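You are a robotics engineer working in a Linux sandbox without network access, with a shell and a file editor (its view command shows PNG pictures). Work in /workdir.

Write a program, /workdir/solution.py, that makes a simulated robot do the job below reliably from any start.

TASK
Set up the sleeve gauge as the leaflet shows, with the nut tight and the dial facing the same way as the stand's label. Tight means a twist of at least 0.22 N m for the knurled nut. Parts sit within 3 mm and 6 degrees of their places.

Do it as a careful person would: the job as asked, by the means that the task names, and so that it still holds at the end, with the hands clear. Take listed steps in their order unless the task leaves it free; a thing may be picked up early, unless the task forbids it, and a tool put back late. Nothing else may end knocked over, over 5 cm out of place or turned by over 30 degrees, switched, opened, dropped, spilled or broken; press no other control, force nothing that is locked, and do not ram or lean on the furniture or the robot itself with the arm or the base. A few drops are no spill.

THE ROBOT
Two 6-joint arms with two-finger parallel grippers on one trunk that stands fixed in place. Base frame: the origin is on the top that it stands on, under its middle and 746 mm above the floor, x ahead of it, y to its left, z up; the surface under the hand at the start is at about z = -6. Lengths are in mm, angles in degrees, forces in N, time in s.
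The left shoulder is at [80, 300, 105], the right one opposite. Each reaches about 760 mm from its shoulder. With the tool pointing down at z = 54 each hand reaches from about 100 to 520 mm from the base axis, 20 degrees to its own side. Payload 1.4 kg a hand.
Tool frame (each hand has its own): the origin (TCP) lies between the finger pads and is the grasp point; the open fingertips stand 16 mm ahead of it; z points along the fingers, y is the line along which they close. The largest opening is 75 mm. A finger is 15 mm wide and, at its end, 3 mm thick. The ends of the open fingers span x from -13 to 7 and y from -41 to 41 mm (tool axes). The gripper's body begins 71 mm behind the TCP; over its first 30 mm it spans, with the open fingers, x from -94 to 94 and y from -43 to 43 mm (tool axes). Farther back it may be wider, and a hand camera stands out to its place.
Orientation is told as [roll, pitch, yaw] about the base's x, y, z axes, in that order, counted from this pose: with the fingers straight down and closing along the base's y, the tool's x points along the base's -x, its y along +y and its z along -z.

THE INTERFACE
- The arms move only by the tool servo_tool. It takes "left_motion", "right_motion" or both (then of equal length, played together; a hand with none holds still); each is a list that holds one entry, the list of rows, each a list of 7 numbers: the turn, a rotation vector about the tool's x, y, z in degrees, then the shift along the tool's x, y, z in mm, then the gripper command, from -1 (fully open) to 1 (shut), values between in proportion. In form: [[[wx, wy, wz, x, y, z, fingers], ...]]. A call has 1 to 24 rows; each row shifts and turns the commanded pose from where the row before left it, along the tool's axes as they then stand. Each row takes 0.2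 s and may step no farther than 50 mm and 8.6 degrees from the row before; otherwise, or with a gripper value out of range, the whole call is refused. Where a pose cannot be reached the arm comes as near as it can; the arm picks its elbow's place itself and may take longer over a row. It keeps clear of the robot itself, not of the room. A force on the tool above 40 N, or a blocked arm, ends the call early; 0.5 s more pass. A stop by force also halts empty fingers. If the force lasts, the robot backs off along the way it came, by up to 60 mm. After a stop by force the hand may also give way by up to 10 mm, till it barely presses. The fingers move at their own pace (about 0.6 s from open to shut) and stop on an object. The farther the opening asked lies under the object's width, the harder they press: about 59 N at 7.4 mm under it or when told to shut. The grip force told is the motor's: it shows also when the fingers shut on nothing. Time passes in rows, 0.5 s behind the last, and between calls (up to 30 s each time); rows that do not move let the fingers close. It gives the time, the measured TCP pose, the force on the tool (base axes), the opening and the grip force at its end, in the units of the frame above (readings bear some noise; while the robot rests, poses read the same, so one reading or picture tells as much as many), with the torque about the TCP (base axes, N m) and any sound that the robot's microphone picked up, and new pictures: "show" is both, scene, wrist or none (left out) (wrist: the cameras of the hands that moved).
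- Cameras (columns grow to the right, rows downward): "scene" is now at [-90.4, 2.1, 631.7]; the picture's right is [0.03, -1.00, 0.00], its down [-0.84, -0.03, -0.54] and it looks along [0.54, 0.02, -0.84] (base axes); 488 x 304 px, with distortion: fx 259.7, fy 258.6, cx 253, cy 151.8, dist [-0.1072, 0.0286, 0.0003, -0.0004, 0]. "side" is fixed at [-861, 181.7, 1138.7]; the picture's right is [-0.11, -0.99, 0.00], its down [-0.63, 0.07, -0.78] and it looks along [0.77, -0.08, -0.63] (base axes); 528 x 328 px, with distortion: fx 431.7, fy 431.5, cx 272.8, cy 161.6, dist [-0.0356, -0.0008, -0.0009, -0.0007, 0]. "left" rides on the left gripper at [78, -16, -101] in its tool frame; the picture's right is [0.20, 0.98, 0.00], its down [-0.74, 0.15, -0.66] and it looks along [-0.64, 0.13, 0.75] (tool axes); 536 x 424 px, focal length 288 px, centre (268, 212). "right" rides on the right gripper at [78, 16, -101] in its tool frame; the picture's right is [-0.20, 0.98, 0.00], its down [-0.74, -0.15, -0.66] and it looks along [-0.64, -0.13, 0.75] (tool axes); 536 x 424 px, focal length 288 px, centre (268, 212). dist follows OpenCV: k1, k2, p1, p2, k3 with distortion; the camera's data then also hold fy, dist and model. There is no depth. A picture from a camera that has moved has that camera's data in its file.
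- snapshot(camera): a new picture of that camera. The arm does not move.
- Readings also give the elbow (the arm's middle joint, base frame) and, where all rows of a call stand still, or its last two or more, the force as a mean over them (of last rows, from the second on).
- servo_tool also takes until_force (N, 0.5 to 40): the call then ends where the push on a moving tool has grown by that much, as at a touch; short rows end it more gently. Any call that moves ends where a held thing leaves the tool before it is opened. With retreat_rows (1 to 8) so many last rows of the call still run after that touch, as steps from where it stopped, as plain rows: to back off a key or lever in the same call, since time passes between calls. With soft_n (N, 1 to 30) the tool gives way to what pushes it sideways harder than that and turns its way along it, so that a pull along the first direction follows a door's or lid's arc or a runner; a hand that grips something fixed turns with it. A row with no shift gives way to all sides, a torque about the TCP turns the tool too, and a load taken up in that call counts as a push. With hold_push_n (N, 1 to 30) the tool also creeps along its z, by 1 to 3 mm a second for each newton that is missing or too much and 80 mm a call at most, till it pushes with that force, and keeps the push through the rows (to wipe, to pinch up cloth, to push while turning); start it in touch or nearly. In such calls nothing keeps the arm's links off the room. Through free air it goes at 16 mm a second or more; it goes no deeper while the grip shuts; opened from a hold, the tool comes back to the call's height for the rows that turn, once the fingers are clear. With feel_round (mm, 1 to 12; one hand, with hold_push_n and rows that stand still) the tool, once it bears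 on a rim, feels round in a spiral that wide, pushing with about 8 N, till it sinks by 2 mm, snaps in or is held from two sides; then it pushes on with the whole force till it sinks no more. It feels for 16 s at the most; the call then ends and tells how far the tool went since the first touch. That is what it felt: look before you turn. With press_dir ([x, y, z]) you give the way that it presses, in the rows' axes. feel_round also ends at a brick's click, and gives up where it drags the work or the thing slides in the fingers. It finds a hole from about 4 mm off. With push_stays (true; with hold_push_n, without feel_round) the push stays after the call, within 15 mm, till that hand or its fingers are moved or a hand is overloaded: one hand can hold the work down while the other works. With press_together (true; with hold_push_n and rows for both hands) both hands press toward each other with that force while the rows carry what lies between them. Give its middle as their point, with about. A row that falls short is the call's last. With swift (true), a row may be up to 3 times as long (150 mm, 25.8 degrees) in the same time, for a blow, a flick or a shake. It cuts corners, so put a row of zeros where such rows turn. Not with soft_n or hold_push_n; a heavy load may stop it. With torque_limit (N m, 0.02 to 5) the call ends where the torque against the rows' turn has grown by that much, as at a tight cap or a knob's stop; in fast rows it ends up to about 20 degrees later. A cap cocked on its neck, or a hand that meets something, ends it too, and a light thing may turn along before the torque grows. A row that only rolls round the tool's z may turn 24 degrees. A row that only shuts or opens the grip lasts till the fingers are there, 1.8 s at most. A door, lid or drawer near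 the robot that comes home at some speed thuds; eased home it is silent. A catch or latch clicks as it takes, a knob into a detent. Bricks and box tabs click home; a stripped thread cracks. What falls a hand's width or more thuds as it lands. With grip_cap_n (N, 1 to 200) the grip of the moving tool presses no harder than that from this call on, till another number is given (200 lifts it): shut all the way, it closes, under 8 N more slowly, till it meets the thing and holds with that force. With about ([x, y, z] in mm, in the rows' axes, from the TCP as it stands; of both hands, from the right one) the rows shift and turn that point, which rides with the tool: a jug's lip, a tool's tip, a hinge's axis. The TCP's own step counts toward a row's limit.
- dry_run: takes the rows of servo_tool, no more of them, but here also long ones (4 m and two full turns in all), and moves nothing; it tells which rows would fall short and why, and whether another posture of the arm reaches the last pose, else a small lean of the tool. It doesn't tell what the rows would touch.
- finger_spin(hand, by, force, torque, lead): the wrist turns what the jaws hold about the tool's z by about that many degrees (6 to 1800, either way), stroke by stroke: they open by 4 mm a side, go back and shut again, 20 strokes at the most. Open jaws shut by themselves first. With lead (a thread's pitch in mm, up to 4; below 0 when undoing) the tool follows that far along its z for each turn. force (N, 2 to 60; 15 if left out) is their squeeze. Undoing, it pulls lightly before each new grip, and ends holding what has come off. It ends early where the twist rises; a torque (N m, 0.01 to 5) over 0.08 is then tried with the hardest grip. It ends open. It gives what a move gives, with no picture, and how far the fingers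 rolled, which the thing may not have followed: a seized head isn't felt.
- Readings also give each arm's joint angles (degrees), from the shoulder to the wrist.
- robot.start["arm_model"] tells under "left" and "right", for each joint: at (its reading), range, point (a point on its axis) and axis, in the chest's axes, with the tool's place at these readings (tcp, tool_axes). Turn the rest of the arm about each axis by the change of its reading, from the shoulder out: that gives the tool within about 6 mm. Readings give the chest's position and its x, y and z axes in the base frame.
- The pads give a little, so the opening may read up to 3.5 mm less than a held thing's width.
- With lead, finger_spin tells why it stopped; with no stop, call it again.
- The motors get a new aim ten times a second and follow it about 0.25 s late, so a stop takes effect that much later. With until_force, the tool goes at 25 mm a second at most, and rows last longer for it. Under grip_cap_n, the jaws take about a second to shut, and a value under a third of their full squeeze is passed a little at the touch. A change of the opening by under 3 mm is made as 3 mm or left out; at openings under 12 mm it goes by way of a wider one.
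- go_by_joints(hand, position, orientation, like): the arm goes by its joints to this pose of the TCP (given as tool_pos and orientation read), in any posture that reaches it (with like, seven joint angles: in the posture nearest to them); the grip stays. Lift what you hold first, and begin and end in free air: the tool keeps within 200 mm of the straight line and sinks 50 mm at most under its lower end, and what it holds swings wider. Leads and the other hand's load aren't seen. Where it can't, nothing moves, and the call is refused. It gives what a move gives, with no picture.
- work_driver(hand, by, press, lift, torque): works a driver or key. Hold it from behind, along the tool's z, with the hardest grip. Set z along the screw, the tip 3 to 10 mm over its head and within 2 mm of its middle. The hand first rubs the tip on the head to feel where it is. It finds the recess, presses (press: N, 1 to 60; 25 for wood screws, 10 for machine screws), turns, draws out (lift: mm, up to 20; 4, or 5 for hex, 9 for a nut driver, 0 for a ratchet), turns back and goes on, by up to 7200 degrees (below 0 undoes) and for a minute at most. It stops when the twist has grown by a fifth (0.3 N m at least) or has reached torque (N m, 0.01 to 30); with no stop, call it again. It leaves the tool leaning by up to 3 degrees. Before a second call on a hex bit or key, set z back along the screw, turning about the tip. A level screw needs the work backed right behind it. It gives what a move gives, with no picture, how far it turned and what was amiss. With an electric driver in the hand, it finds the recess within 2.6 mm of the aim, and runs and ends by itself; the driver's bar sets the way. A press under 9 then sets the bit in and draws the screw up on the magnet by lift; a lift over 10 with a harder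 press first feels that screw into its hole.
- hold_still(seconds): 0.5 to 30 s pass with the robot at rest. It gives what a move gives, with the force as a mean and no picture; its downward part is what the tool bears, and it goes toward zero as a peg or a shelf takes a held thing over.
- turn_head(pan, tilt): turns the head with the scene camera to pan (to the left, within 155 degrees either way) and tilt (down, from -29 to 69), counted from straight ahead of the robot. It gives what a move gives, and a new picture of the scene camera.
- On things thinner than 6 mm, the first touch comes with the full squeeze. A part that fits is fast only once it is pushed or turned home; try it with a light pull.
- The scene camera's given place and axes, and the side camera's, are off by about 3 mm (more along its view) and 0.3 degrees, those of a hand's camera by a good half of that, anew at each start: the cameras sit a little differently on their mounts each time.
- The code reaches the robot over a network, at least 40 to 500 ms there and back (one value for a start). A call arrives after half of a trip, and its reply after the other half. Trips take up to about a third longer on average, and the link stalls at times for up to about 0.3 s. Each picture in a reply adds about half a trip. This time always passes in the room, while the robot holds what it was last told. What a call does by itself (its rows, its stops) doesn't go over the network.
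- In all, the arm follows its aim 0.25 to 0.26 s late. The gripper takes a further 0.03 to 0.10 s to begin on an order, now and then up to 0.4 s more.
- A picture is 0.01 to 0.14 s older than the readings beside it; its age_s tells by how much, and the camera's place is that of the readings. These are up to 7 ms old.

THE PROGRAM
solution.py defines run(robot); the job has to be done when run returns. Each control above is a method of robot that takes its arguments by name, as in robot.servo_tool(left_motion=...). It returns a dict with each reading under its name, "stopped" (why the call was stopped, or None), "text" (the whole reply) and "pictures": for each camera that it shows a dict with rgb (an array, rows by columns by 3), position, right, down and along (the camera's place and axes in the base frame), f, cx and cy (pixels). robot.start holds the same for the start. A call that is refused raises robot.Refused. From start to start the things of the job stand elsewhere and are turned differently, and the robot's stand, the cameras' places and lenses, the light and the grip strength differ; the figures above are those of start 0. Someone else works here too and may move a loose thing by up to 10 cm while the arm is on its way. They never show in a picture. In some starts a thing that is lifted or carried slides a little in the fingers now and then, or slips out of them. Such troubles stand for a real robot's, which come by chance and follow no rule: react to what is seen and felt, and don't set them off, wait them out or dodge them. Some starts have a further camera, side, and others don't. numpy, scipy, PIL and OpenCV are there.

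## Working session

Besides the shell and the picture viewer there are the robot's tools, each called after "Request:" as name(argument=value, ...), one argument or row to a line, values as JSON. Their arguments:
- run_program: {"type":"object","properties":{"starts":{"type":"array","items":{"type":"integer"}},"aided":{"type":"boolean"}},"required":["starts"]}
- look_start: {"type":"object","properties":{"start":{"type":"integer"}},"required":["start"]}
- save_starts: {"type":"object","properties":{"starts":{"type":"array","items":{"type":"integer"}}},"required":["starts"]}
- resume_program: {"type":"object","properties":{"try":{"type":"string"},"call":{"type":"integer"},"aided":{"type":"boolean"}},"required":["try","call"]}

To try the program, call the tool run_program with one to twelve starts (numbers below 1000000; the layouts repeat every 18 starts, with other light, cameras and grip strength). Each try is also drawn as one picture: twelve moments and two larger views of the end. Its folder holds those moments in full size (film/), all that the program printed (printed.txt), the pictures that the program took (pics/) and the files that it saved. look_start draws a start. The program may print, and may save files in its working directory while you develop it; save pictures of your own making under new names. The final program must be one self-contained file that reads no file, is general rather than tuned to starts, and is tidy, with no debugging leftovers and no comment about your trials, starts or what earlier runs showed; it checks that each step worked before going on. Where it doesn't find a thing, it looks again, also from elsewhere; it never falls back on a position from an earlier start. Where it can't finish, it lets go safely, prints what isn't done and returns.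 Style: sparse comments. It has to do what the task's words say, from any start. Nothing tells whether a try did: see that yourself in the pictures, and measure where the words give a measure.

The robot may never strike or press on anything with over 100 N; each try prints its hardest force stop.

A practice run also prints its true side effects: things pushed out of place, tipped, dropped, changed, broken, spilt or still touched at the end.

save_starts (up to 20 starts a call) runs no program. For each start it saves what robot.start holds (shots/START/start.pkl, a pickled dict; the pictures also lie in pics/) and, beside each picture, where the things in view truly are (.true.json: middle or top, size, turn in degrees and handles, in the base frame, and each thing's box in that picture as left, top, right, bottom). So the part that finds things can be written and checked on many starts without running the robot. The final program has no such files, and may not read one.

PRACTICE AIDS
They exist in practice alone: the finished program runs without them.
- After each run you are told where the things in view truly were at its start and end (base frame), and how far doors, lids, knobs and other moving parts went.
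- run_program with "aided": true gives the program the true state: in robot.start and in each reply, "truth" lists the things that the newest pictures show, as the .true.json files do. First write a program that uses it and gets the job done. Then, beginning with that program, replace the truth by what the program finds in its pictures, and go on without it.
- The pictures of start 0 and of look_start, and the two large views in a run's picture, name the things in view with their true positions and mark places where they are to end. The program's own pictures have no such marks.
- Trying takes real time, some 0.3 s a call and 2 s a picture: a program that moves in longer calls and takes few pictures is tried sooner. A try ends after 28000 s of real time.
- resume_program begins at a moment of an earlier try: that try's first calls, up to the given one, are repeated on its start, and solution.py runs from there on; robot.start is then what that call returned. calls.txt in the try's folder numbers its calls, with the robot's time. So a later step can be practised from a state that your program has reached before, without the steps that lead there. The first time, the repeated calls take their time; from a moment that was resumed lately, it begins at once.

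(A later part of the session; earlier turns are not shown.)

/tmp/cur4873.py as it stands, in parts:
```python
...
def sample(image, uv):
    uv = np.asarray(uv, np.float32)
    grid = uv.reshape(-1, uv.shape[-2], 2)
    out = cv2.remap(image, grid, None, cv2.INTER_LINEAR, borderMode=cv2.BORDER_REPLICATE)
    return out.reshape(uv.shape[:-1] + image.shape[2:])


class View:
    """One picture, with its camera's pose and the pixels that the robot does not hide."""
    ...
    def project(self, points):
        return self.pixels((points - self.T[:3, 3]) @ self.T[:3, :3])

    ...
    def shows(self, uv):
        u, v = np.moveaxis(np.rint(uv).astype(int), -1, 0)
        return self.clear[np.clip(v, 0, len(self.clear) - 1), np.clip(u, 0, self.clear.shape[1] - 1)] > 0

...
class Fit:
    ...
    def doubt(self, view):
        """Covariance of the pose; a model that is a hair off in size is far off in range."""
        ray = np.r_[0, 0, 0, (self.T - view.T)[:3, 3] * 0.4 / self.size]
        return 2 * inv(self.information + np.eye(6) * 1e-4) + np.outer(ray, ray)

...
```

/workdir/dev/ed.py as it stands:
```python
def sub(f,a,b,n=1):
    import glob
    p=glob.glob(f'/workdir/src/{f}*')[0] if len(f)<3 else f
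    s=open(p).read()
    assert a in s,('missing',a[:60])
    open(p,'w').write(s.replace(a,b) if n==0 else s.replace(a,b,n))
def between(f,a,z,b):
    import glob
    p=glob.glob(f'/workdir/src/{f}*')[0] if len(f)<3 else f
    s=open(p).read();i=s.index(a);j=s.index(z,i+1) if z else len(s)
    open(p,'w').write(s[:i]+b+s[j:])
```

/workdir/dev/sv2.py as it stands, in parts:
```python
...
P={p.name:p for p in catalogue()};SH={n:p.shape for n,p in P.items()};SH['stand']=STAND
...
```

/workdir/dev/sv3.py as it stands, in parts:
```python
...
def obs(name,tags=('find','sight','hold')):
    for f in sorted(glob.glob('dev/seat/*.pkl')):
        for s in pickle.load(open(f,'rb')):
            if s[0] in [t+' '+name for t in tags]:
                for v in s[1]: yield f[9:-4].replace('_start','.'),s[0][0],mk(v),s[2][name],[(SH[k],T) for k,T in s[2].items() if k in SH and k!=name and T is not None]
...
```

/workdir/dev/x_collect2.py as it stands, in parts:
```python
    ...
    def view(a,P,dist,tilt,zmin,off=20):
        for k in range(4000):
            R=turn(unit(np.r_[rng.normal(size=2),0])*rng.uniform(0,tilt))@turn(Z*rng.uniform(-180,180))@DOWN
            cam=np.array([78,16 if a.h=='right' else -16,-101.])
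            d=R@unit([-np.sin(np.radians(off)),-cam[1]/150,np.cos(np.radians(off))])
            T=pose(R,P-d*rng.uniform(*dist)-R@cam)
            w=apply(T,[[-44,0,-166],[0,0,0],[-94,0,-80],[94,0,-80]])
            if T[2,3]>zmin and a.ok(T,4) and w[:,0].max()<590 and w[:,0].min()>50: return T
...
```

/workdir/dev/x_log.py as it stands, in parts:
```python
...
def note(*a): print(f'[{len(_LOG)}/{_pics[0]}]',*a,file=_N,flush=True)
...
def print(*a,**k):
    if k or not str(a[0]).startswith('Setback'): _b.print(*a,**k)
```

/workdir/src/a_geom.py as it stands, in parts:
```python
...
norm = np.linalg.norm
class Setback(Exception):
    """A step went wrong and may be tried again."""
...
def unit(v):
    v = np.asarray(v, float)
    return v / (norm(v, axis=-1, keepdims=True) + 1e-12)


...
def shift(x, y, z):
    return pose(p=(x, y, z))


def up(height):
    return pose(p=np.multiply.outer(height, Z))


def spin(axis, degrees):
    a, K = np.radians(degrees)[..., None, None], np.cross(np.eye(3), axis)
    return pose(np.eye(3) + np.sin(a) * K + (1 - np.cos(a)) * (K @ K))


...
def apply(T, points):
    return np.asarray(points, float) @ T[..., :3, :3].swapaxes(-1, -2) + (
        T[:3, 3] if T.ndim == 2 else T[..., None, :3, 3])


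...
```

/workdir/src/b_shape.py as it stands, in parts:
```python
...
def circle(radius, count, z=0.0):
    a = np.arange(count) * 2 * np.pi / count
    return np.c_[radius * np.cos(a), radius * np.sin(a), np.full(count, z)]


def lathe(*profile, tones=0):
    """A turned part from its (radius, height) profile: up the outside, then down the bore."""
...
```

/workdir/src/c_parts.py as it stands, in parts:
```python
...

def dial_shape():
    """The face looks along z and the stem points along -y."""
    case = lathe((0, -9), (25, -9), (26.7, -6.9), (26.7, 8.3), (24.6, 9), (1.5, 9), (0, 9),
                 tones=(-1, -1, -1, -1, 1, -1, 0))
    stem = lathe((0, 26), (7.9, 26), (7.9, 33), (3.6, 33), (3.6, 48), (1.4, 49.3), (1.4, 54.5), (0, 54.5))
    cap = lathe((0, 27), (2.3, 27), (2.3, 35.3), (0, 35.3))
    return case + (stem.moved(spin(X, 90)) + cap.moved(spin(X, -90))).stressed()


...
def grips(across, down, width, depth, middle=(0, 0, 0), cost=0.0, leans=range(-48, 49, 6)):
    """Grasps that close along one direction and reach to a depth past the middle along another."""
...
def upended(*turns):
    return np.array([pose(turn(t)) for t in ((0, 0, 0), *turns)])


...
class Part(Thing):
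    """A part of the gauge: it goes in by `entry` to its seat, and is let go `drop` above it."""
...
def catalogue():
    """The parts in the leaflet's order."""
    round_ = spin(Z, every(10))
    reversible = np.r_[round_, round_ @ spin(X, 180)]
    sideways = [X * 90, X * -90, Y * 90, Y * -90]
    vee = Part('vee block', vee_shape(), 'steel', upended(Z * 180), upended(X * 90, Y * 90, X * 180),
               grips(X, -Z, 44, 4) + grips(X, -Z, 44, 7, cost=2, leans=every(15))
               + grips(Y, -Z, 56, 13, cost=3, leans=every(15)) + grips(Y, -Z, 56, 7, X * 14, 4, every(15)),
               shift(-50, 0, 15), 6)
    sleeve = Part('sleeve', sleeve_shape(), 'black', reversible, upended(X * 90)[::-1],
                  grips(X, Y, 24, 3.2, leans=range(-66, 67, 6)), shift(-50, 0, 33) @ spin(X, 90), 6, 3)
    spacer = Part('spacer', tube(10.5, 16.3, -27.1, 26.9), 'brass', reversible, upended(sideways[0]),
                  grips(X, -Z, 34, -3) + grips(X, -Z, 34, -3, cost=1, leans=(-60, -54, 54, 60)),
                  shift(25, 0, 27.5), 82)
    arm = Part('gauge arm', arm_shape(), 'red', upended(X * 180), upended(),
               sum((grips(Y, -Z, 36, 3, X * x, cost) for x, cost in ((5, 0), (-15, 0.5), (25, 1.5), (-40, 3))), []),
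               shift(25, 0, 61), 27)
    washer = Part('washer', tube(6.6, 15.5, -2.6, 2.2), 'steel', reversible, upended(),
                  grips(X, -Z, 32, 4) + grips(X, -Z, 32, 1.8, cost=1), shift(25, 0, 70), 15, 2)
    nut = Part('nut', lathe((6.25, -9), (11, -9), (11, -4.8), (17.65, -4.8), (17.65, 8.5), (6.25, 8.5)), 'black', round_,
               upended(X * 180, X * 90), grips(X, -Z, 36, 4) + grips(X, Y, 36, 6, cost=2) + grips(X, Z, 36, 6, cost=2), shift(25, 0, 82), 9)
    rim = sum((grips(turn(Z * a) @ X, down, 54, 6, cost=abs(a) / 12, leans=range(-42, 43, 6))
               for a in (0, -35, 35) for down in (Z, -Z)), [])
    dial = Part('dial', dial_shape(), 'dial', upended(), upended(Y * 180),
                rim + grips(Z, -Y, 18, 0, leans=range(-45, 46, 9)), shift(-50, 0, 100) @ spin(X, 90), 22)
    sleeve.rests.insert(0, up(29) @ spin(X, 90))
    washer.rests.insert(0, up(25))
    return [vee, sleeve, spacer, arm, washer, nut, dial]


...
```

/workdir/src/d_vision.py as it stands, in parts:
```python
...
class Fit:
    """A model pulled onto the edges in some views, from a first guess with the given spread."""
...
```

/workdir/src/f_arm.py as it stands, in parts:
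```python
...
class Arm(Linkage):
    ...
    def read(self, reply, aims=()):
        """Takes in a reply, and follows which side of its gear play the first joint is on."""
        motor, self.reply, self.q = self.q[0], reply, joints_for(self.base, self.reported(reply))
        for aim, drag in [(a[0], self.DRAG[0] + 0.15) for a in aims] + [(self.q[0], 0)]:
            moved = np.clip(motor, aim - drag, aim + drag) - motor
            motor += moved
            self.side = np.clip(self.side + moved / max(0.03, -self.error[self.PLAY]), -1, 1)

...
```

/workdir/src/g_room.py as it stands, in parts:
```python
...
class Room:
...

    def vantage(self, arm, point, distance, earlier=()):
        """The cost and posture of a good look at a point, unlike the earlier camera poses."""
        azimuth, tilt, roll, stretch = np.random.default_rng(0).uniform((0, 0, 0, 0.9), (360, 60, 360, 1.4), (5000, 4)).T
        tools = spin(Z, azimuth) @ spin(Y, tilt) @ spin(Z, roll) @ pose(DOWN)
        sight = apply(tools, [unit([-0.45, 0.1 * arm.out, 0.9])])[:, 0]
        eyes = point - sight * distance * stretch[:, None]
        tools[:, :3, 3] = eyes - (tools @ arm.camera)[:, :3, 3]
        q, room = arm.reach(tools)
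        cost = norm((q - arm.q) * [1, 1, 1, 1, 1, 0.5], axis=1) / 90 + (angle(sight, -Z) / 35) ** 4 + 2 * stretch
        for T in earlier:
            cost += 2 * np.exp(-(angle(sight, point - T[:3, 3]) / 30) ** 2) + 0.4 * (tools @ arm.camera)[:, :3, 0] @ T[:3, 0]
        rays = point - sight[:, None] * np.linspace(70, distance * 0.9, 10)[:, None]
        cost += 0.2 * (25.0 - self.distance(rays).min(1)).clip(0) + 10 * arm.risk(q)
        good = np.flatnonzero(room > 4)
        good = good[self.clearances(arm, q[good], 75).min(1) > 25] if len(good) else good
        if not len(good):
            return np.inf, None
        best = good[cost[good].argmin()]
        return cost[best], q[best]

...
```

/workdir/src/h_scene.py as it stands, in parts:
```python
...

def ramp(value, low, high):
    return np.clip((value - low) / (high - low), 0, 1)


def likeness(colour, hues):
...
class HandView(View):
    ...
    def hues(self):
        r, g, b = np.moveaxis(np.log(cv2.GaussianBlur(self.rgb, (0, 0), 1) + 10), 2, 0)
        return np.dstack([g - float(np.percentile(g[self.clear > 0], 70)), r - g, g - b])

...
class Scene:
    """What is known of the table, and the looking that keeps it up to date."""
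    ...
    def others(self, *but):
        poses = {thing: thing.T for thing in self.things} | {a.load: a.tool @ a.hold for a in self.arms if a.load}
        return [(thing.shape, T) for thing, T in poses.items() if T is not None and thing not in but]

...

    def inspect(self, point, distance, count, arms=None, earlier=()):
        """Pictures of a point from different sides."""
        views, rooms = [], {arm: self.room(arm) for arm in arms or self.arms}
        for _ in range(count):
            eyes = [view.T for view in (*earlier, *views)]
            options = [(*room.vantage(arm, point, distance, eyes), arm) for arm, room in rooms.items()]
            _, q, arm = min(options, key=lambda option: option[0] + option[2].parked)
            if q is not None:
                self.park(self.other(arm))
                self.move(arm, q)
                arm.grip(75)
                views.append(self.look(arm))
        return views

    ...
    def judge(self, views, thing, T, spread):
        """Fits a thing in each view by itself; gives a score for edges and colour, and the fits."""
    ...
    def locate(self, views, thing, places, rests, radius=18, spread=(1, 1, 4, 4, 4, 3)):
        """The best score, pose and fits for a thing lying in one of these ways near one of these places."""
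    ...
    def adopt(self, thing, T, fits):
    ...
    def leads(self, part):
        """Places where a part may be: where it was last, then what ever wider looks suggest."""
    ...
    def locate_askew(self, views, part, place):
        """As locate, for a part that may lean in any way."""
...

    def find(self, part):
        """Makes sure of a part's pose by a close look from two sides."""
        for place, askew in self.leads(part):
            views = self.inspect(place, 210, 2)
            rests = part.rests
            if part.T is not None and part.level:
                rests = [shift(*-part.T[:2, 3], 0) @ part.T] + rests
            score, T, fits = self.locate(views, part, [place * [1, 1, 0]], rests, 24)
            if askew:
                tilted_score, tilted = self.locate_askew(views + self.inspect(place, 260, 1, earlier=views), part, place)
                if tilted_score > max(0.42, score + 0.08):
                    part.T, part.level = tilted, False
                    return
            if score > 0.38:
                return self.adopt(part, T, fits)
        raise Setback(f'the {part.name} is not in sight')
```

```bash
cd /workdir && cat src/i_job.py src/j_job.py
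```

```text
# ---------------------------------------------------------------- handling

HOVER, GAPE = 55, 16


class Site:
    """A place for a part: `seat` in the frame of the thing `base`, or on the table if there is none.
    The part meets it `entry` above the seat, and is let go `drop` above it."""

    def __init__(self, base, seat, entry=0.0, drop=0.0, cost=0.0):
        self.base, self.seat, self.entry, self.drop, self.cost = base, seat, entry, drop, cost
        self.lift = max(entry + 14, 28)

    @property
    def T(self):
        return self.base.T @ self.seat if self.base else self.seat


class Handling(Scene):
    """Taking parts and putting them down."""

    def stopovers(self, part):
        """Free places where a part can be laid down and taken anew."""
        free = cv2.distanceTransform((self.bare & ~self.taken(part)).astype(np.uint8), cv2.DIST_L2, 5) * 3
        reach = np.sort([norm(TABLE[..., :2] - arm.base[:2, 3], axis=2) for arm in self.arms], 0)
        merit = np.minimum(free - min(part.radius, 40) - 15, 40) * (abs(reach[0] - 345) < 125) / (1 + reach[1] / 200)
        rests = [rest for rest in part.rests if apply(rest, part.shape.corners)[:, 2].min() < 0.1]
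        sites = []
        for _ in range(8):
            if merit.max() > 0:
                spot = TABLE.reshape(-1, 3)[merit.argmax()].astype(float)
                merit *= norm(TABLE - spot, axis=2) > 100
                sites += [Site(None, flat(spot, yaw) @ rest, cost=2.0 * (k > 0))
                          for k, rest in enumerate(rests) for yaw in part.headings(rest) if yaw % 30 == 0]
        sites = [site for site in sites
                 if sample(free, (apply(site.T, part.shape.corners) - TABLE[0, 0])[:, 1::-1] / 3).min() > 12]
        if part is self.dial:
            holes = [(self.holder, (-35, 0, 63), 5.0), (self.stand, part.seat[:3, 3], 3.0)]
            sites += [Site(base, flat(at, yaw) @ spin(X, 90), part.entry, cost=cost)
                      for base, at, cost in holes if base.T is not None for yaw in every(10)]
        return sites

    def plan(self, part, goal):
        """The next carry on the cheapest way to the goal: arm, grasp, site, and how the part is
        counted among its like poses at either end."""
        rooms = [self.room(arm, part) for arm in self.arms]
        here = Site(None, part.T, cost=np.inf)
        here.lift = HOVER
        sites, table = [], []
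        for more in (lambda: [here, goal], lambda: self.stopovers(part)):
            for site in more():
                sites.append(site)
                table.append([room.stations(arm, up(site.drop) @ site.T @ part.alike, part.grasps, part.widths, site.lift)
                              for arm, room in zip(self.arms, rooms)])
            costs, extra = np.min(table, 2), np.array([site.cost for site in sites])
            ahead = np.where(np.arange(len(sites)) == 1, 0, np.inf)
            for _ in range(4):
                onward = costs + (ahead + extra)[:, None, None]
                total = costs + onward.min(0) + part.costs + 4
                ahead = np.minimum(ahead, total.min((1, 2)))
            if ahead[0] < 15:
                break
        if not np.isfinite(ahead[0]):
            raise Setback(f'the {part.name} cannot be taken where it lies')
        a, g = np.unravel_index(total[0].argmin(), total[0].shape)
        n = onward[:, a, g].argmin()
        note(f'  plan {part.name} {self.arms[a].hand} grasp {g} site {n} cost {ahead[0]:.1f} pick {costs[0, a, g]:.1f} put {costs[n, a, g]:.1f}')
        return self.arms[a], g, sites[n], *(part.alike[table[k][a][:, g].argmin()] for k in (0, n))

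    def approves(self, arm, tool, lift):
        """Whether the robot is willing to come down to a pose."""
        above, down = arm.posture(up(np.array([lift, 0])) @ tool)
        with contextlib.suppress(Setback):
            if arm.permits([*self.room(arm).route(arm, above), down]):
                return True
        arm.bar(down)
        return False

    def approved_plan(self, part, goal):
        for _ in range(12):
            arm, g, site, taken_as, put_as = plan = self.plan(part, goal)
            self.park(self.other(arm))
            arm.grip(part.widths[g] + GAPE)
            ends = (part.T @ taken_as, HOVER), (site.T @ put_as, site.lift)
            if all(self.approves(arm, T @ part.grasps[g], lift) for T, lift in ends):
                return plan
        raise Setback(f'the robot will not reach for the {part.name}')

    def approach(self, arm, part, grasp):
        """Brings the open fingers round a part, looking on the way; gives the part's pose."""
        self.move(arm, arm.posture(up(HOVER) @ part.T @ grasp))
        for height in (HOVER / 2, 4):
            T = self.sight(self.look(arm), part)
            if T is None:
                raise Setback(f'the {part.name} has been moved')
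            arm.glide(up(height) @ T @ grasp)
        arm.settle(T @ grasp)
        return T

    def take(self, arm, part, g, like):
        grasp, width = like @ part.grasps[g], part.widths[g]
        T = self.approach(arm, part, grasp)
        held = inv(T @ like) @ arm.tool @ pose(p=PAD)
        meant = part.grasps[g] @ pose(p=PAD)
        note('  grasp miss', gap(T @ grasp, arm.tool), 'tilt', angle(arm.tool[:3, 2], -Z).round())
        arm.grip(0)
        note('  width', arm.width)
        if abs(arm.width + 1 - width) > 4:
            arm.grip(width + GAPE)
            raise Setback(f'the fingers did not close on the {part.name}')
        # Closing fingers square the part up and centre it between them.
        across = meant[:3, 1]
        held = nudge(held, np.r_[np.degrees(np.cross(held[:3, 1], across)), across * ((meant - held)[:3, 3] @ across)])
        if part.level and norm((T - self.stand.T)[:2, 3]) > 90:
            part.origins = [Site(None, T, drop=1.0, cost=-0.5)]
        arm.load, arm.hold, part.T = part, pose(p=PAD) @ inv(held), None
        self.withdraw(arm)

    def check_hold(self, arm, view):
        """Measures how the part sits in the fingers."""
        tool, part = arm.tool, arm.load
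        axes = np.kron(np.eye(2), tool[:3, :3])
        firm, slid = (axes * np.square(spread) @ axes.T for spread in ([0.5, 0.6, 0.5, 0.7, 0.3, 0.7], [1, 6, 1, 4, 0.4, 4]))
        fits = [Fit([view], part.shape, tool @ arm.hold, spread, self.others(part), reach)
                for spread, reach in ((firm, 6), (slid, 16))]
        moved = fits[1].score > fits[0].score + 0.06
        note('    hold', part.name, f'{fits[0].score:.2f} n{fits[0].count}', gap(arm.hold, inv(tool) @ fits[0].T), *[f'SLID {fits[1].score:.2f}', gap(arm.hold, inv(tool) @ fits[1].T)] * int(moved))
        arm.hold = inv(tool) @ fits[int(moved)].blend(view, tool @ arm.hold, slid if moved else firm)

    def line_up(self, arm, site, like, aside):
        """Brings the held part just above its site; gives the tool's pose for the seat and the part's foot."""
        for height in (site.entry + 7, site.entry + 3)[:1 + bool(site.base)]:
            view = self.look(arm)
            self.check_hold(arm, view)
            base = self.sight(view, site.base) if site.base else None
            T = pose(p=aside) @ (site.T if base is None else base @ site.seat) @ like
            tool = T @ inv(arm.hold)
            foot = apply(inv(tool), np.r_[T[:2, 3], apply(T, arm.load.shape.corners)[:, 2].min()])
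            note('    off', gap(up(height) @ T, arm.tool @ arm.hold))
            arm.settle(up(height) @ tool, foot, 0.6 if site.base else 1.5)
        return tool, foot

    def lower(self, arm, tool, foot, bottom):
        """Lowers the held part step by step; gives the height at which it stopped."""
        def height():
            return (apply(arm.tool, foot) - apply(tool, foot))[2]
        level = height()
        while height() > bottom + 0.7 and level > height() - 6:
            level = min(level - (2.5 if level > bottom + 2 else 1.5), height() - 1)
            arm.correct(up(level) @ tool, foot)
            fine(f'      level {level:.1f}', apply(arm.tool, foot) - apply(tool, foot), gap(tool, arm.tool)[:3], np.array(arm.reply[arm.hand + '_force']))
        return height()

    def put(self, arm, site, like):
        self.move(arm, arm.posture(up(site.lift) @ site.T @ like @ inv(arm.hold)))
        for aside in [np.zeros(3)] * 2 + list(circle(1.3, 5)):
            tool, foot = self.line_up(arm, site, like, aside)
            left = self.lower(arm, tool, foot, site.drop)
            note('  lowered', arm.load.name, f'{left - site.drop:.1f}', apply(arm.tool, foot) - apply(tool, foot), 'tilt', angle(arm.tool[:3, 2], -Z).round())
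            if left < site.drop + 3:
                if site.drop:
                    arm.settle(up(site.drop) @ tool, foot, 0.8)
                return
            note('  BLOCKED')
            arm.glide(up(max(4, site.entry + 7 - left)) @ arm.tool)
        raise Setback(f'the {arm.load.name} does not go in')

    def release(self, arm, T):
        arm.relax()
        arm.load.T, arm.load.level, arm.load = T, True, None
        arm.grip(arm.width + GAPE)
        self.withdraw(arm)

    def set_aside(self, arm):
        """Puts down what the hand holds, wherever that is easiest."""
        part, room, options = arm.load, self.room(arm), []
        for site in self.stopovers(part) + part.origins:
            costs = room.stations(arm, site.T @ part.alike, inv(arm.hold)[None], np.array([arm.width]), site.lift, 1)
            options.append((costs.min() + 10 * site.cost, site, part.alike[costs.argmin()]))
        cost, site, like = min(options, key=lambda option: option[0], default=(np.inf, None, None))
        if not np.isfinite(cost):
            raise Setback(f'there is no place to put the {part.name} down')
        self.put(arm, site, like)
        self.release(arm, site.T @ like)

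    def recover(self):
        """After a setback, gets the hands empty and out in the open."""
        for arm in self.arms:
            if arm.load:
                arm.grip(0)
                if arm.width < 4:
                    arm.load.T, arm.load.level, arm.load = arm.tool @ arm.hold, False, None
            if not arm.parked and self.room(arm).clearance(arm, arm.q[None])[0] < 20:
                arm.relax()
                if not arm.load and arm.width > arm.opening + 2:
                    arm.grip(arm.width + GAPE)
                self.withdraw(arm)
            arm.regain()
            if arm.load:
                self.set_aside(arm)

    def withdraw(self, arm):
        """Takes the hand straight up, or back along its fingers, as far as it reaches."""
        tool = arm.tool
        for back, length in itertools.product((0, 0.5, 2), (48, 32)):
            goal = pose(p=length * unit(Z - back * tool[:3, 2])) @ tool
            if arm.reach(goal)[1] > 0 and arm.reach(tool)[1] > -3:
                return arm.glide(goal)
        arm.follow([arm.q - 6 * np.eye(6)[1]], 0.4)


# ----------------------------------------------------------------- the job

PITCH, TIGHT = 1.75, 0.4  # the twist that is read includes some friction of the joints


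class Job(Handling):
    """The leaflet's steps, each one checked and tried again if need be."""

    def in_seat(self, part, T):
        seat = self.stand.T @ part.seat
        miss = min((gap(seat @ like, T) for like in part.alike), key=norm)
        if part.round:
            miss[:3] -= seat[:3, 2] * (miss[:3] @ seat[:3, 2])
        return norm(miss[3:]) < 2.3 and norm(miss[:3] / [8, 8, 4]) < 1

    def seated(self, part, views):
        """Whether the views show a part in its seat, rather than somewhere near it."""
        seat, others = self.stand.T @ part.seat, self.others(part)
        fit = Fit(views, part.shape, seat, [0.02, 0.02, 2, 2, 2, 0.1], others)
        rival = max((Fit(views, part.shape, up(h) @ seat, [3] * 6, others, 12) for h in (0, 6)), key=lambda f: f.score)
        note('  seated', part.name, f'{fit.score:.2f} n{fit.count}', gap(seat, fit.T)[2:], f'{rival.score:.2f}', gap(seat, rival.T))
        part.level = fit.score > 0.25 and self.in_seat(part, (rival if rival.score > fit.score + 0.12 else fit).T)
        part.T = fit.T if part.level else rival.T
        return part.level

    def views_of(self, part):
        """Two views of a part's seat, each placed by the stand as it shows there."""
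        views = [self.look(arm) for arm in self.arms if not arm.parked]
        views += self.inspect((self.stand.T @ part.seat)[:3, 3], 200, 2 - len(views), earlier=views)
        seen = [(view, inv(T) @ view.T) for view in views if (T := self.sight(view, self.stand)) is not None]
        for view, eye in seen:
            view.T = self.stand.T @ eye
        return views

    def confirm(self, part):
        return self.seated(part, self.views_of(part))

    def about_stud(self, tool, degrees):
        axis = self.stand.T @ self.nut.seat
        return axis @ spin(Z, degrees) @ inv(axis) @ tool

    def arc(self, arm, room, tool, lift):
        """How far the tool can swing about the stud either way, at this height and lifted."""
        yaws = np.arange(-235, 236, 5)
        (q, low), (_, high) = (arm.reach(self.about_stud(up(h) @ tool, yaws)) for h in (0, lift))
        free = room.clearances(arm, np.nan_to_num(q), 50)
        good = (low > 4) & (high > 3) & (free[:, 6:].min(1) > 0) & (free[:, 30:].min(1) > 10)
        runs = ndimage.label(good | (yaws == 0))[0]
        return yaws[runs == runs[yaws == 0]][[0, -1]]

    def stroke(self, arm, start, degrees, step):
        """Turns the held nut clockwise; tells whether it came tight."""
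        for turns in np.linspace(0, degrees, 4 * (degrees // step + 1) + 1)[1:].reshape(-1, 4):
            arm.trail(up(-turns * PITCH / 360) @ self.about_stud(start, -turns), 1)
            if arm.twist > TIGHT:
                arm.send([arm.aim] * 4)
            (note if arm.twist > 0.2 else fine)('      twist', turns[-1], arm.twist, arm.aim - arm.q, arm.reply[f'{arm.hand}_gripper_force'])
            if tight := arm.twist > TIGHT:
                break
        arm.relax()
        return tight

    def start_nut(self, arm, site, like):
        """Presses the nut on the stud and turns it, till it stands a light pull; gives how far it was turned."""
        low, high = self.arc(arm, self.room(arm), site.T @ like @ inv(arm.hold), site.lift)
        high = min(high - 5, max(0, low + 160))
        span, like = max(0, high - low - 5), spin(Z, high) @ like
        for _ in range(4):
            self.put(arm, site, like)
            self.stroke(arm, up(-3) @ site.T @ like @ inv(arm.hold), span, 15)
            height = arm.tool[2, 3]
            arm.settle(up(7) @ arm.tool, tolerance=3.5, tries=3)
            note('  pull', span, f'{arm.tool[2, 3] - height:.1f}', np.array(arm.reply[arm.hand + '_force']), gap(site.T, arm.tool @ arm.hold)[3:])
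            if arm.tool[2, 3] < height + 3:
                break
            arm.glide(up(8) @ arm.tool)
        self.release(arm, site.T)
        return span

    def run_nut_down(self, turned):
        nut, options = self.nut, []
        seat = self.stand.T @ nut.seat
        for arm in self.arms:
            room = self.room(arm, nut)
            costs = room.stations(arm, seat @ nut.alike, nut.grasps, nut.widths, 30)
            for g in np.flatnonzero(np.isfinite(costs.min(0)) & (nut.costs == 0)):
                tool = seat @ nut.alike[costs[:, g].argmin()] @ nut.grasps[g]
                low, high = self.arc(arm, room, tool, 30)
                span = min(high - low - 5, 180)
                options.append((span - 5 * costs[:, g].min(), span, arm, self.about_stud(tool, (low + high + span) / 2)))
        _, span, arm, tool = max(options, key=lambda option: option[0], default=(0, 0, None, None))
        if span < 15:
            raise Setback('there is no room to turn the nut')
        note('  strokes', arm.hand, span, 'tilt', angle(tool[:3, 2], -Z).round(), 'first', turned)
        self.park(self.other(arm))
        arm.grip(52)
        self.move(arm, arm.posture(up(30) @ tool))
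        tight = 0
        while (left := nut.entry - turned * PITCH / 360) > -6:
            start, nut.T, nut.level = up(max(0, left)) @ tool, up(max(0, left)) @ seat, False
            arm.settle(start)
            arm.grip(28)
            if abs(arm.width - 35) > 3:
                break
            tight = tight + 1 if self.stroke(arm, up(-1) @ arm.tool, span, 21 if left > 2 else 7) else 0
            arm.grip(52)
            if tight == 2:
                note('  tight after', turned)
                return self.withdraw(arm)
            back = (heading(start[:3, 1]) - heading(arm.tool[:3, 1]) + 30) % 360 - 30
            arm.trail(self.about_stud(start, np.linspace(-back, 0, 30)), 1)
            turned += back
        raise Setback('the nut does not come tight')

    def attempt(self, part):
        """One carry of a part toward its seat; tells whether it is seated after that."""
        goal = Site(self.stand, part.seat, part.entry, part.drop)
        if part is self.nut:
            goal = Site(self.stand, up(part.entry) @ part.seat, 2)
        self.find(part)
        offset = (part.T - goal.T)[:3, 3]
        if part is self.nut and norm(offset[:2]) < 3 and angle(part.T[:3, 2], Z) < 12:
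            self.run_nut_down(-offset[2] * 360 / PITCH)
        elif self.in_seat(part, part.T):
            return True
        else:
            arm, g, site, taken_as, put_as = self.approved_plan(part, goal)
            self.take(arm, part, g, taken_as)
            if part is self.nut and site is goal:
                self.run_nut_down(self.start_nut(arm, site, put_as))
            else:
                self.put(arm, site, put_as)
                self.release(arm, site.T)
            if site is not goal:
                return False
        return self.confirm(part)

    def persist(self, step, *arguments, tries=10):
        """Repeats a step until it tells of success, getting over setbacks in between."""
        troubled = False
        for _ in range(tries):
            try:
                if troubled:
                    self.recover()
                troubled = False
                if step(*arguments):
                    return True
            except (Setback, self.robot.Refused) as trouble:
                print(f'Setback: {trouble}'[:70])
                note('SETBACK', trouble)
                troubled = True
        return False

    def aim_at_arm_hole(self):
        if self.seated(self.beam, self.views_of(self.dial)):
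            self.dial.seat[:2, 3] = apply(inv(self.stand.T) @ self.beam.T, X * -75)[:2]
            note('  hole', self.dial.seat[:2, 3])
            return True

    def assemble(self):
        """Gives the parts that are not fitted."""
        if not self.persist(self.survey, tries=3):
            return self.parts
        for k, part in enumerate(self.parts):
            note('==', part.name)
            if part is self.dial:
                self.persist(self.aim_at_arm_hole, tries=2)
            if not self.persist(self.attempt, part):
                return self.parts[k:]
            if part in (self.spacer, self.dial) and not self.persist(self.confirm, self.sleeve, tries=3):
                if not self.persist(self.attempt, self.sleeve, tries=4):
                    return [self.sleeve] + self.parts[k + 1:]
        return []

    def stand_back(self):
        self.recover()
        for arm in self.arms:
            self.park(arm)
        return True


def run(robot):
    job = Job(robot)
    missing = job.assemble()
    clear = job.persist(job.stand_back, tries=3)
    if missing:
        print('Not done:', ', '.join(part.name for part in missing))
    else:
        print('The gauge is set up.' if clear else 'The gauge is set up, but the hands are not clear of it.')
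```

```bash
cd /workdir && cat dev/x_log.py dev/lib.py dev/ed.py dev/sv3.py; sed -n 1,60p dev/sv.py; ls dev dev/seat; cat dev/rp.py
```

```text
import pickle,time,traceback
np.set_printoptions(precision=1,suppress=True,linewidth=200)
_N=open('notes.txt','w');_LOG=[];_FITS={};_pics=[0]
def note(*a): print(f'[{len(_LOG)}/{_pics[0]}]',*a,file=_N,flush=True)
class _Rec:
    def __init__(s,r): s.r=r;s.start=r.start;s.Refused=r.Refused
    def __getattr__(s,n):
        def f(**k):
            rep=getattr(s.r,n)(**k);c=dict(rep)
            if rep.get('pictures'): _pics[0]+=1;c['pictures']={h:{a:b for a,b in p.items() if a!='rgb'} for h,p in rep['pictures'].items()}
            _LOG.append((n,k,c))
            if rep.get('stopped'): note('STOP',rep['stopped'])
            if n!='dry_run' and 'short' in rep.get('text',''): note('SHORT',[l for l in rep['text'].split('\n') if 'short' in l])
            return rep
        return f
_fi=Fit.__init__
def _init(s,views,shape,guess,spread,others=(),*a,**k):
    _fi(s,views,shape,guess,spread,others,*a,**k)
    for v in views:
        if hasattr(v,'n'):
            d=_FITS.setdefault(v.n,{})
            if s.score>d.get(id(shape),(0,))[0]: d[id(shape)]=(s.score,v.trace(shape,s.T,others)[1].astype(np.float32))
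Fit.__init__=_init
_hv=HandView.__init__
def _hinit(s,arm): _hv(s,arm);s.n=_pics[0]
HandView.__init__=_hinit
_main=globals().get('run')
def run(robot):
    t=time.process_time()
    try: (globals().get('trial') or _main)(_Rec(robot))
    except Exception: note(traceback.format_exc());print(traceback.format_exc()[-300:])
    note('cpu',round(time.process_time()-t))
    pickle.dump((_LOG,robot.start,_FITS),open('log.pkl','wb'))
def fine(*a): note('~',*a)
import builtins as _b
def print(*a,**k):
    if k or not str(a[0]).startswith('Setback'): _b.print(*a,**k)
import sys,pickle,glob,time,os
sys.path[:0]=['/workdir/dev']
for _f in sorted(glob.glob('/workdir/src/*.py')): exec(compile(open(_f).read(),_f,'exec'))
from vl import tile,lab
np.set_printoptions(precision=2,suppress=True,linewidth=170)
def campose(p): return pose(np.array([p['right'],p['down'],p['along']]).T,p['position'])
def load(r): return pickle.load(open(f'/workdir/runs/{r}/log.pkl','rb'))
def gn(res,p,n=6,c=3):
    p=np.array(p,float)
    for it in range(n):
        r=res(p)
        if it<3: J=np.array([(res(p+1e-3*e)-r)*1e3 for e in np.eye(len(p))]).T
        w=1/np.sqrt(1+(r/c)**2) if it>1 else np.ones(len(r))
        p=p-np.linalg.solve(J.T@(J*w[:,None]),J.T@(w*r))
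    r=res(p);return p,(c*c*(np.sqrt(1+(r/c)**2)-1)).sum()
def sub(f,a,b,n=1):
    import glob
    p=glob.glob(f'/workdir/src/{f}*')[0] if len(f)<3 else f
    s=open(p).read()
    assert a in s,('missing',a[:60])
    open(p,'w').write(s.replace(a,b) if n==0 else s.replace(a,b,n))
def between(f,a,z,b):
    import glob
    p=glob.glob(f'/workdir/src/{f}*')[0] if len(f)<3 else f
    s=open(p).read();i=s.index(a);j=s.index(z,i+1) if z else len(s)
    open(p,'w').write(s[:i]+b+s[j:])
__name__='x';exec(open('dev/sv2.py').read())
def obs(name,tags=('find','sight','hold')):
    for f in sorted(glob.glob('dev/seat/*.pkl')):
        for s in pickle.load(open(f,'rb')):
            if s[0] in [t+' '+name for t in tags]:
                for v in s[1]: yield f[9:-4].replace('_start','.'),s[0][0],mk(v),s[2][name],[(SH[k],T) for k,T in s[2].items() if k in SH and k!=name and T is not None]
if len(sys.argv)>2:
    name=sys.argv[1];p=P[name];ims=[]
    for r,tag,v,T,O in obs(name):
        if r in sys.argv[2:]:
            im=crop(v,T[:3,3],p.radius*1.3,[],140,.45);cv2.putText(im,f'{r[4:]} {tag}{v.n}',(3,12),0,.4,(0,255,255));ims.append(im)
    ims=ims[:36];ims+=[ims[0]*0]*(-len(ims)%9)
    cv2.imwrite('v/a.png',np.vstack([np.hstack(ims[i:i+9]) for i in range(0,len(ims),9)]))
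"sv.py RUN: replays and saves the views of all seated() calls -> dev/seat/RUN.pkl"
import sys,os;sys.path.insert(0,'dev')
from rp import *
os.makedirs('dev/seat',exist_ok=True)
patch='''
_S=[]
_o=Job.seated
def _s(self,part,views):
    _S.append((part.name,[(v.n,v.rgb.astype(np.uint8),v.T.copy(),v.clear,v.f,v.centre) for v in views],{t.name:t.T for t in self.things}))
    return _o(self,part,views)
Job.seated=_s
def _keep(tag,self,part,views,T):
    _S.append((tag+part.name,[(v.n,v.rgb.astype(np.uint8),v.T.copy(),v.clear,v.f,v.centre) for v in views],{**{t.name:t.T for t in self.things},part.name:T}))
_o2,_o3,_o4=Job.sight,Job.check_hold,Job.find
def _s2(self,view,thing,*a):
    T=_o2(self,view,thing,*a)
    if thing is not self.stand and T is not None: _keep('sight ',self,thing,[view],T)
    return T
def _s3(self,arm,view): _o3(self,arm,view);_keep('hold ',self,arm.load,[view],arm.tool@arm.hold)
def _s4(self,part): _o4(self,part);_keep('find ',self,part,self.views[-2:],part.T)
Job.sight,Job.check_hold,Job.find=_s2,_s3,_s4
'''
for r in sys.argv[1:]:
    r,n=(r+':900').split(':')[:2]
    G=replay(r,int(n),patch=patch);G['pickle'].dump(G['_S'],open(f'dev/seat/{r}.pkl','wb'));print(r,len(G['_S']))
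dev:
b
bundle.py
c1.py
c10.py
c11.py
c12.py
c13.py
c14.py
c15.py
c2.py
c3.pkl
c3.py
c3_020_start11.pkl
c3_020_start8.pkl
c3_11.pkl
c4.py
c5.py
c6.py
c7.py
c8.py
c9.py
crops.py
d1.py
d2.py
ed.py
f1.py
g1.py
g10.py
g11.py
g2.py
g3.py
g4.py
g5.py
g6.py
g7.py
g8.py
g9.py
guard.npy
j.py
kin0.py
kin1.py
lag.py
lag2.py
lag3.py
lag4.py
lag5.py
lags.pkl
lib.py
mont.py
n
nut1.py
p1.py
p2.py
p3.py
p4.py
p5.py
p6.py
pp.pkl
pp2.pkl
pp3.pkl
pv.py
q.py
rp.py
s1.py
s13.pkl
seat
sol_v1.py
st.pkl
st2.pkl
stP.pkl
stand0.py
sv.py
sv2.py
sv3.py
sv4.py
sv5.py
sv6.py
sv7.py
t1.py
t10.py
t2.py
t3.py
t4.py
t5.py
t6.py
t7.py
t8.py
t9.py
tile.py
tune.py
vl.py
x_arm.py
x_cal.py
x_collect.py
x_collect2.py
x_fric.py
x_grip.py
x_log.py
x_probe.py
x_pulse.py
x_replay.py
x_survey.py
x_t1.py

dev/seat:
022_start11.pkl
022_start13.pkl
022_start6.pkl
022_start7.pkl
023_start10.pkl
023_start11.pkl
023_start15.pkl
023_start5.pkl
023_start8.pkl
023_start9.pkl
"offline replay helper: job=replay(run,ncalls) runs the run's own solution.py"
import sys,glob,os
def replay(run,n,src=None,patch=''):
    r=glob.glob('/workdir/runs/'+run)[0];G={};os.makedirs('/tmp/rp%d'%os.getpid(),exist_ok=True);os.chdir('/tmp/rp%d'%os.getpid())
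    code=open(src or r+'/solution.py').read().split('import glob as _g')[0]
    exec(compile(code+open('/workdir/dev/x_replay.py').read()+patch,'sol','exec'),G)
    class Done(BaseException): pass
    class Live:
        Refused=type('Refused',(Exception,),{})
        def __getattr__(s,k): raise Done
    init=G['Scene'].__init__
    def I(s,robot): G['job']=s;init(s,robot)
    G['Scene'].__init__=I
    R=G['_Replay'](run,n,Live());R.n=min(n,len(R.log));G['R']=R
    try: G['run'](R)
    except Done: pass
    G['notes']=open('notes.txt').read();os.chdir('/workdir');return G
```

```bash
cd /workdir && cat dev/sv2.py; for f in 6 7; do echo "--- $f"; cat dev/sv$f.py; done; cat dev/x_replay.py; cat dev/j.py dev/n
```

```text
exec(open('dev/lib.py').read())
P={p.name:p for p in catalogue()};SH={n:p.shape for n,p in P.items()};SH['stand']=STAND
def mk(v):
    n,rgb,T,clear,f,c=v;w=View(dict(rgb=rgb,right=X,down=Y,along=Z,position=0*X,f=f[0],cx=c[0]+.5,cy=c[1]+.5));w.T=T;w.clear=clear;w.n=n;return w
def cases(name,first=True):
    for f in sorted(glob.glob('dev/seat/*.pkl')):
        S=[s for s in pickle.load(open(f,'rb')) if s[0]==name]
        for s in (S[:1] if first is True else S[-1:] if first=='last' else S):
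            yield f[9:-4].replace('_start','.'),[mk(v) for v in s[1]],s[2]['stand'],[(SH[k],T) for k,T in s[2].items() if k in SH and k!=name and T is not None]
def crop(v,c,r,curves,size=250,gamma=.55):
    u=v.project(c);k=size/2/(r*v.f[0]/((c-v.T[:3,3])@v.T[:3,2]));M=np.array([[k,0,size/2-k*u[0]],[0,k,size/2-k*u[1]]])
    im=cv2.warpAffine((255*(v.rgb/255)**gamma).astype(np.uint8)[:,:,::-1].copy(),M,(size,size),flags=cv2.INTER_CUBIC)
    for uv,col in curves:
        for p in uv@M[:,:2].T+M[:,2]: cv2.circle(im,tuple(np.rint(p).astype(int)),1,col,-1)
    return im
if __name__=='__main__':
    name=sys.argv[1];p=P[name];rows=[]
    for r,V,S,O in list(cases(name,'last' if len(sys.argv)>2 else True))[-5:]:
        T=S@p.seat;ims=[crop(v,T[:3,3],p.radius*1.5,[(v.trace(p.shape,T,O,4)[1],(0,255,0))]) for v in V];cv2.putText(ims[0],r,(3,14),0,.5,(0,255,255));rows.append(np.vstack(ims))
    cv2.imwrite('v/a.png',np.hstack(rows))
--- 6
exec(open('dev/sv5.py').read())
Fl=[d for d in D if flip(d[0],d[2])]
print([(h,round(float(np.mean([sc(nut(7,h,-4.4,b1=6.4),d,spin(X,180)) for d in Fl])),3)) for h in (12.7,13,13.4,13.8,14.3)])
def shaped(hw,bw):
    s=nut(6.9,13.2,-4.4,b1=6.4,bot=-8.7);r=norm(s.edges[:,:2],axis=1)
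    s.edges[abs(r-13.2)<.5,12:14]*=hw;s.edges[r<8,12:14]*=bw;return s
for hw,bw in ((1,1),(.3,1),(.3,3),(0.05,3)):
    s=shaped(hw,bw);m=np.array([(sc(s,d,np.eye(4)),sc(s,d,spin(X,180)),flip(d[0],d[2]),angle(d[2].T[:3,3]-d[3][:3,3],Z)) for d in D]);df=100*(m[:,0]-m[:,1]);ob=m[:,3]>22
    print(hw,bw,'flipped',[f'{x:.0f}@{a:.0f}' for x,a in zip(df[m[:,2]>0],m[m[:,2]>0,3])],'upright oblique',np.percentile(df[(m[:,2]==0)&ob],[0,10,50]).round())
--- 7
exec(open('dev/sv3.py').read())
p=P['dial'];last=None
for r,tag,v,T,O in obs('dial',('find','sight','hold')):
    c=unit(v.T[:3,3]-T[:3,3])@T[:3,2]
    if abs(c)<.3: continue
    pts=np.vstack([circle(q,30) for q in (12,15,18,21)])+Z*9*np.sign(c);uv=v.project(apply(T,pts));uv=uv[v.shows(uv)]
    g=np.log(cv2.GaussianBlur(v.rgb.mean(2),(0,0),.7)+25);bh=cv2.morphologyEx(g,cv2.MORPH_BLACKHAT,np.ones((7,7)))
    if r!=last: print('\n',r,end=' ');last=r
    print(f'{tag}({10*c:.0f}){100*np.percentile(sample(bh,uv),85):.0f}',end=' ')
import glob as _g
class _Replay:
    def __init__(s,run,n,live=None):
        r=_g.glob('/workdir/runs/'+run)[0];s.log,s.start,_=pickle.load(open(r+'/log.pkl','rb'));s.n=n;s.i=0;s.live=live
        s.Refused=live.Refused if live else type('Refused',(Exception,),{})
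        s.P=iter([f for f in sorted(_g.glob(r+'/pics/*.png'),key=lambda f:int(f.split('/')[-1].split('_')[0])) if '/000_' not in f])
    def __getattr__(s,name):
        def f(**k):
            if s.i>=s.n: return getattr(s.live,name)(**k)
            n,kk,rep=s.log[s.i];s.i+=1
            assert n==name and set(k)==set(kk),('replay differs',s.i)
            for p in (rep.get('pictures') or {}).values(): p['rgb']=cv2.imread(next(s.P))[:,:,::-1]
            return rep
        return f
"summary of runs: j.py 018"
import sys,glob,re
for r in sorted(glob.glob(f'/workdir/runs/{sys.argv[1]}*'),key=lambda r:int(r.split('start')[-1])):
    try: L=open(r+'/notes.txt').read().split('\n')
    except Exception: print(r,'no notes');continue
    o=[]
    for l in L:
        w=l.split()
        if len(w)<2: continue
        if w[1]=='==': o.append(' |'+w[2][:3]+':')
        elif w[1]=='plan': o.append(('L' if ' left ' in l else 'R')+('' if 'site 1 ' in l else 's'))
        elif w[1]=='BLOCKED': o.append('b')
        elif w[1]=='SETBACK': o.append('!'+w[0].split('/')[1][:-1]+'!')
        elif w[1]=='SHORT': o.append('?')
        elif w[1]=='askew': o.append('a')
        elif w[1]=='strokes': o.append(f'({w[3]},t{w[5]})')
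        elif w[1]=='cpu': o.append(' '+w[0]+' cpu'+w[2])
        elif 'SLID' in l: o.append('~')
        elif 'Traceback' in l: o.append(' CRASH')
    print(r.split('_')[-1][5:],''.join(o))
grep -v -E "match|~" /workdir/runs/$1/notes.txt | sed "s/  */ /g; s/\[ /[/g; s/ \]/]/g; s/\. / /g; s/-0\([] ]\)/0\1/g" | cut -c1-150
```

```bash
cd /workdir && cat > /tmp/e.py <<'EOF'
import sys;sys.path.insert(0,'dev')
from ed import *
sub('c','''def dial_shape():''','''def nut_shape():
    """The hub is below; it is mostly the bore's rims that tell which way up the nut lies."""
    shape = lathe((6.9, -8.7), (13.2, -8.7), (13.2, -4.4), (17.65, -4.4), (17.65, 8.5), (6.4, 8.5))
    shape.edges[:, 12:14] *= np.interp(norm(shape.edges[:, :2], axis=1), (7, 13.2, 17.6), (3, 0.3, 1))[:, None]
    return shape


def dial_shape():''')
between('c',"    nut = Part(","    rim = sum",'''    nut = Part('nut', nut_shape(), 'black', round_, upended(X * 180, X * 90),
               grips(X, -Z, 36, 4) + grips(X, Y, 36, 6, cost=2) + grips(X, Z, 36, 6, cost=2), shift(25, 0, 82), 9)
''')
sub('c',"    sideways = [X * 90, X * -90, Y * 90, Y * -90]\n","")
sub('c',"upended(sideways[0])","upended(X * 90)")
sub('g',"def vantage(self, arm, point, distance, earlier=()):\n        \"\"\"The cost and posture of a good look at a point, unlike the earlier camera poses.\"\"\"",
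 "def vantage(self, arm, point, distance, earlier=(), axis=None):\n        \"\"\"The cost and posture of a good look at a point: unlike the earlier ones, and aslant to an axis.\"\"\"")
sub('g',"        rays = point - sight","""        if axis is not None:
            cost += ((abs(sight @ axis) - 0.77) / 0.11) ** 2
        rays = point - sight""")
sub('h',"arms=None, earlier=()):","arms=None, earlier=(), axis=None):")
sub('h',"room.vantage(arm, point, distance, eyes)","room.vantage(arm, point, distance, eyes, axis)")
between('h',"    def find(self, part):",None,'''    def vote(self, view, part, T):
        """From 2 where a view shows the nut or the dial to lie like this, to -2 where it is turned over."""
        facing = unit((view.T - T)[:3, 3]) @ T[:3, 2]
        if part is self.nut:
            scores = [max(Fit([view], part.shape, side @ up(h), [0.5, 0.5, 0.5, 3, 3, 3], self.others(part), 6).score
                          for h in (-3, 0, 3)) for side in (T, T @ OVER)]
            return np.clip((scores[0] - scores[1]) / 0.05, -2, 2) * (abs(facing) < 0.93)
        uv = view.project(apply(T, np.vstack([circle(r, 30, 9 * np.sign(facing)) for r in (12, 15, 18, 21)])))
        uv = uv[view.shows(uv)]
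        if abs(facing) < 0.45 or len(uv) < 40:
            return 0
        grey = np.log(cv2.GaussianBlur(view.rgb.mean(2), (0, 0), 0.7) + 25)
        ink = np.percentile(sample(cv2.morphologyEx(grey, cv2.MORPH_BLACKHAT, np.ones((7, 7))), uv), 85)
        white = np.median(sample(view.hues, uv)[:, 0])
        return 2 * np.sign(facing) * (ramp(ink, 0.015, 0.065) + ramp(white, -1.1, -0.6) - 1)

    def turned_over(self, views, part, T):
        """The nut and the dial look much the same from both sides, so this looks again while in doubt."""
        if part not in (self.nut, self.dial):
            return False
        votes = [self.vote(view, part, T) for view in views]
        for _ in range(3):
            if abs(sum(votes)) < 2.5:
                more = self.inspect(T[:3, 3], 170, 1, earlier=views, axis=T[:3, 2])
                views, votes = views + more, votes + [self.vote(view, part, T) for view in more]
        note('    votes', part.name, np.array(votes))
        return sum(votes) < 0

    def find(self, part):
        """Makes sure of a part's pose by a close look from two sides."""
        for place, askew in self.leads(part):
            views = self.inspect(place, 210, 2)
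            rests = part.rests
            if part.T is not None and part.level:
                rests = [shift(*-part.T[:2, 3], 0) @ part.T] + rests
            score, T, fits = self.locate(views, part, [place * [1, 1, 0]], rests, 24)
            if askew:
                tilted_score, tilted = self.locate_askew(views + self.inspect(place, 260, 1, earlier=views), part, place)
                if tilted_score > max(0.42, score + 0.08):
                    part.T, part.level = tilted, False
                    if self.turned_over(views, part, tilted):
                        part.T = Fit(views, part.shape, tilted @ OVER, [3] * 6, self.others(part)).T
                    return
            if score > 0.38:
                part.T = T
                if self.turned_over(views, part, T):
                    T = up(-T[2, 3] + T[2, 3]) @ T @ OVER
                    fits = self.judge(views, part, T, (1, 1, 4, 4, 4, 3))[1]
                return self.adopt(part, T, fits)
        raise Setback(f'the {part.name} is not in sight')
''')
sub('h',"T = up(-T[2, 3] + T[2, 3]) @ T @ OVER","T = T @ OVER")
sub('h',"\n\n\ndef ramp(","\nOVER = spin(Y, 180)\n\n\ndef ramp(")
EOF
python /tmp/e.py; cat > dev/sv8.py <<'EOF'
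exec(open('dev/sv3.py').read())
class S: nut=P['nut'];dial=P['dial']
HandView.hues.attrname='hues';View.hues=HandView.hues
name=sys.argv[1];last=None
for r,tag,v,T,O in obs(name,('find','sight','hold')):
    S.others=staticmethod(lambda p:O)
    if r!=last: print('\n',r,end=' ');last=r
    print(f'{tag}{Scene.vote(S,v,P[name],T):.1f}',end=' ')
EOF
export OMP_NUM_THREADS=1; python dev/sv8.py nut; python dev/sv8.py dial
```

```text
 022.11 f0.0 f2.0 s0.0 s2.0 f0.0 f0.0 s2.0 s2.0 h2.0 h2.0 f0.0 f0.0 f-0.0 f-2.0 s-2.0 s-2.0 
 022.13 f0.0 f2.0 s2.0 s2.0 h2.0 h2.0 
 022.6 f0.0 f1.8 s2.0 s2.0 h2.0 h2.0 
 022.7 f0.0 f2.0 s2.0 s2.0 h2.0 h2.0 
 023.10 f0.0 f0.0 s0.0 s0.0 h2.0 h2.0 
 023.11 f0.0 f2.0 s2.0 s2.0 h2.0 h2.0 
 023.15 f0.0 f2.0 s0.9 s2.0 h2.0 h2.0 
 023.5 f0.0 f1.7 s2.0 s2.0 f0.0 f-1.0 s-1.8 s-1.6 h-2.0 h-2.0 h-2.0 h-2.0 
 023.8 f0.0 f2.0 s2.0 s2.0 f2.0 f1.0 s2.0 s2.0 h2.0 h1.5 
 023.9 f0.0 f2.0 s2.0 s2.0 h2.0 h2.0 
 022.13 f0.0 f0.0 s0.0 s0.0 h0.0 h0.0 f0.0 f0.0 s0.0 s0.0 h0.0 h0.0 
 022.6 f2.0 f2.0 s2.0 s2.0 f2.0 f2.0 s2.0 s2.0 h2.0 h2.0 
 022.7 f2.0 f1.4 s2.0 s2.0 h2.0 h2.0 
 023.10 f2.0 f1.8 s2.0 s2.0 h1.2 f2.0 f2.0 s2.0 s2.0 h0.0 f2.0 f2.0 s2.0 s2.0 h2.0 h2.0 
 023.11 f2.0 f2.0 s2.0 s1.4 h1.6 f1.2 f2.0 s2.0 s0.7 h2.0 h2.0 
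 023.15 f2.0 f2.0 s2.0 s2.0 h2.0 f2.0 f2.0 s2.0 s2.0 h2.0 h2.0 
 023.8 f-1.4 f-1.9 s-1.8 s0.0 h0.0 h0.0 h0.0 h0.0 h0.0 h0.0 
 023.9 f2.0 f2.0 s2.0 s2.0 h2.0 f2.0 f2.0 s2.0 s0.0 h0.0 h0.0 
```

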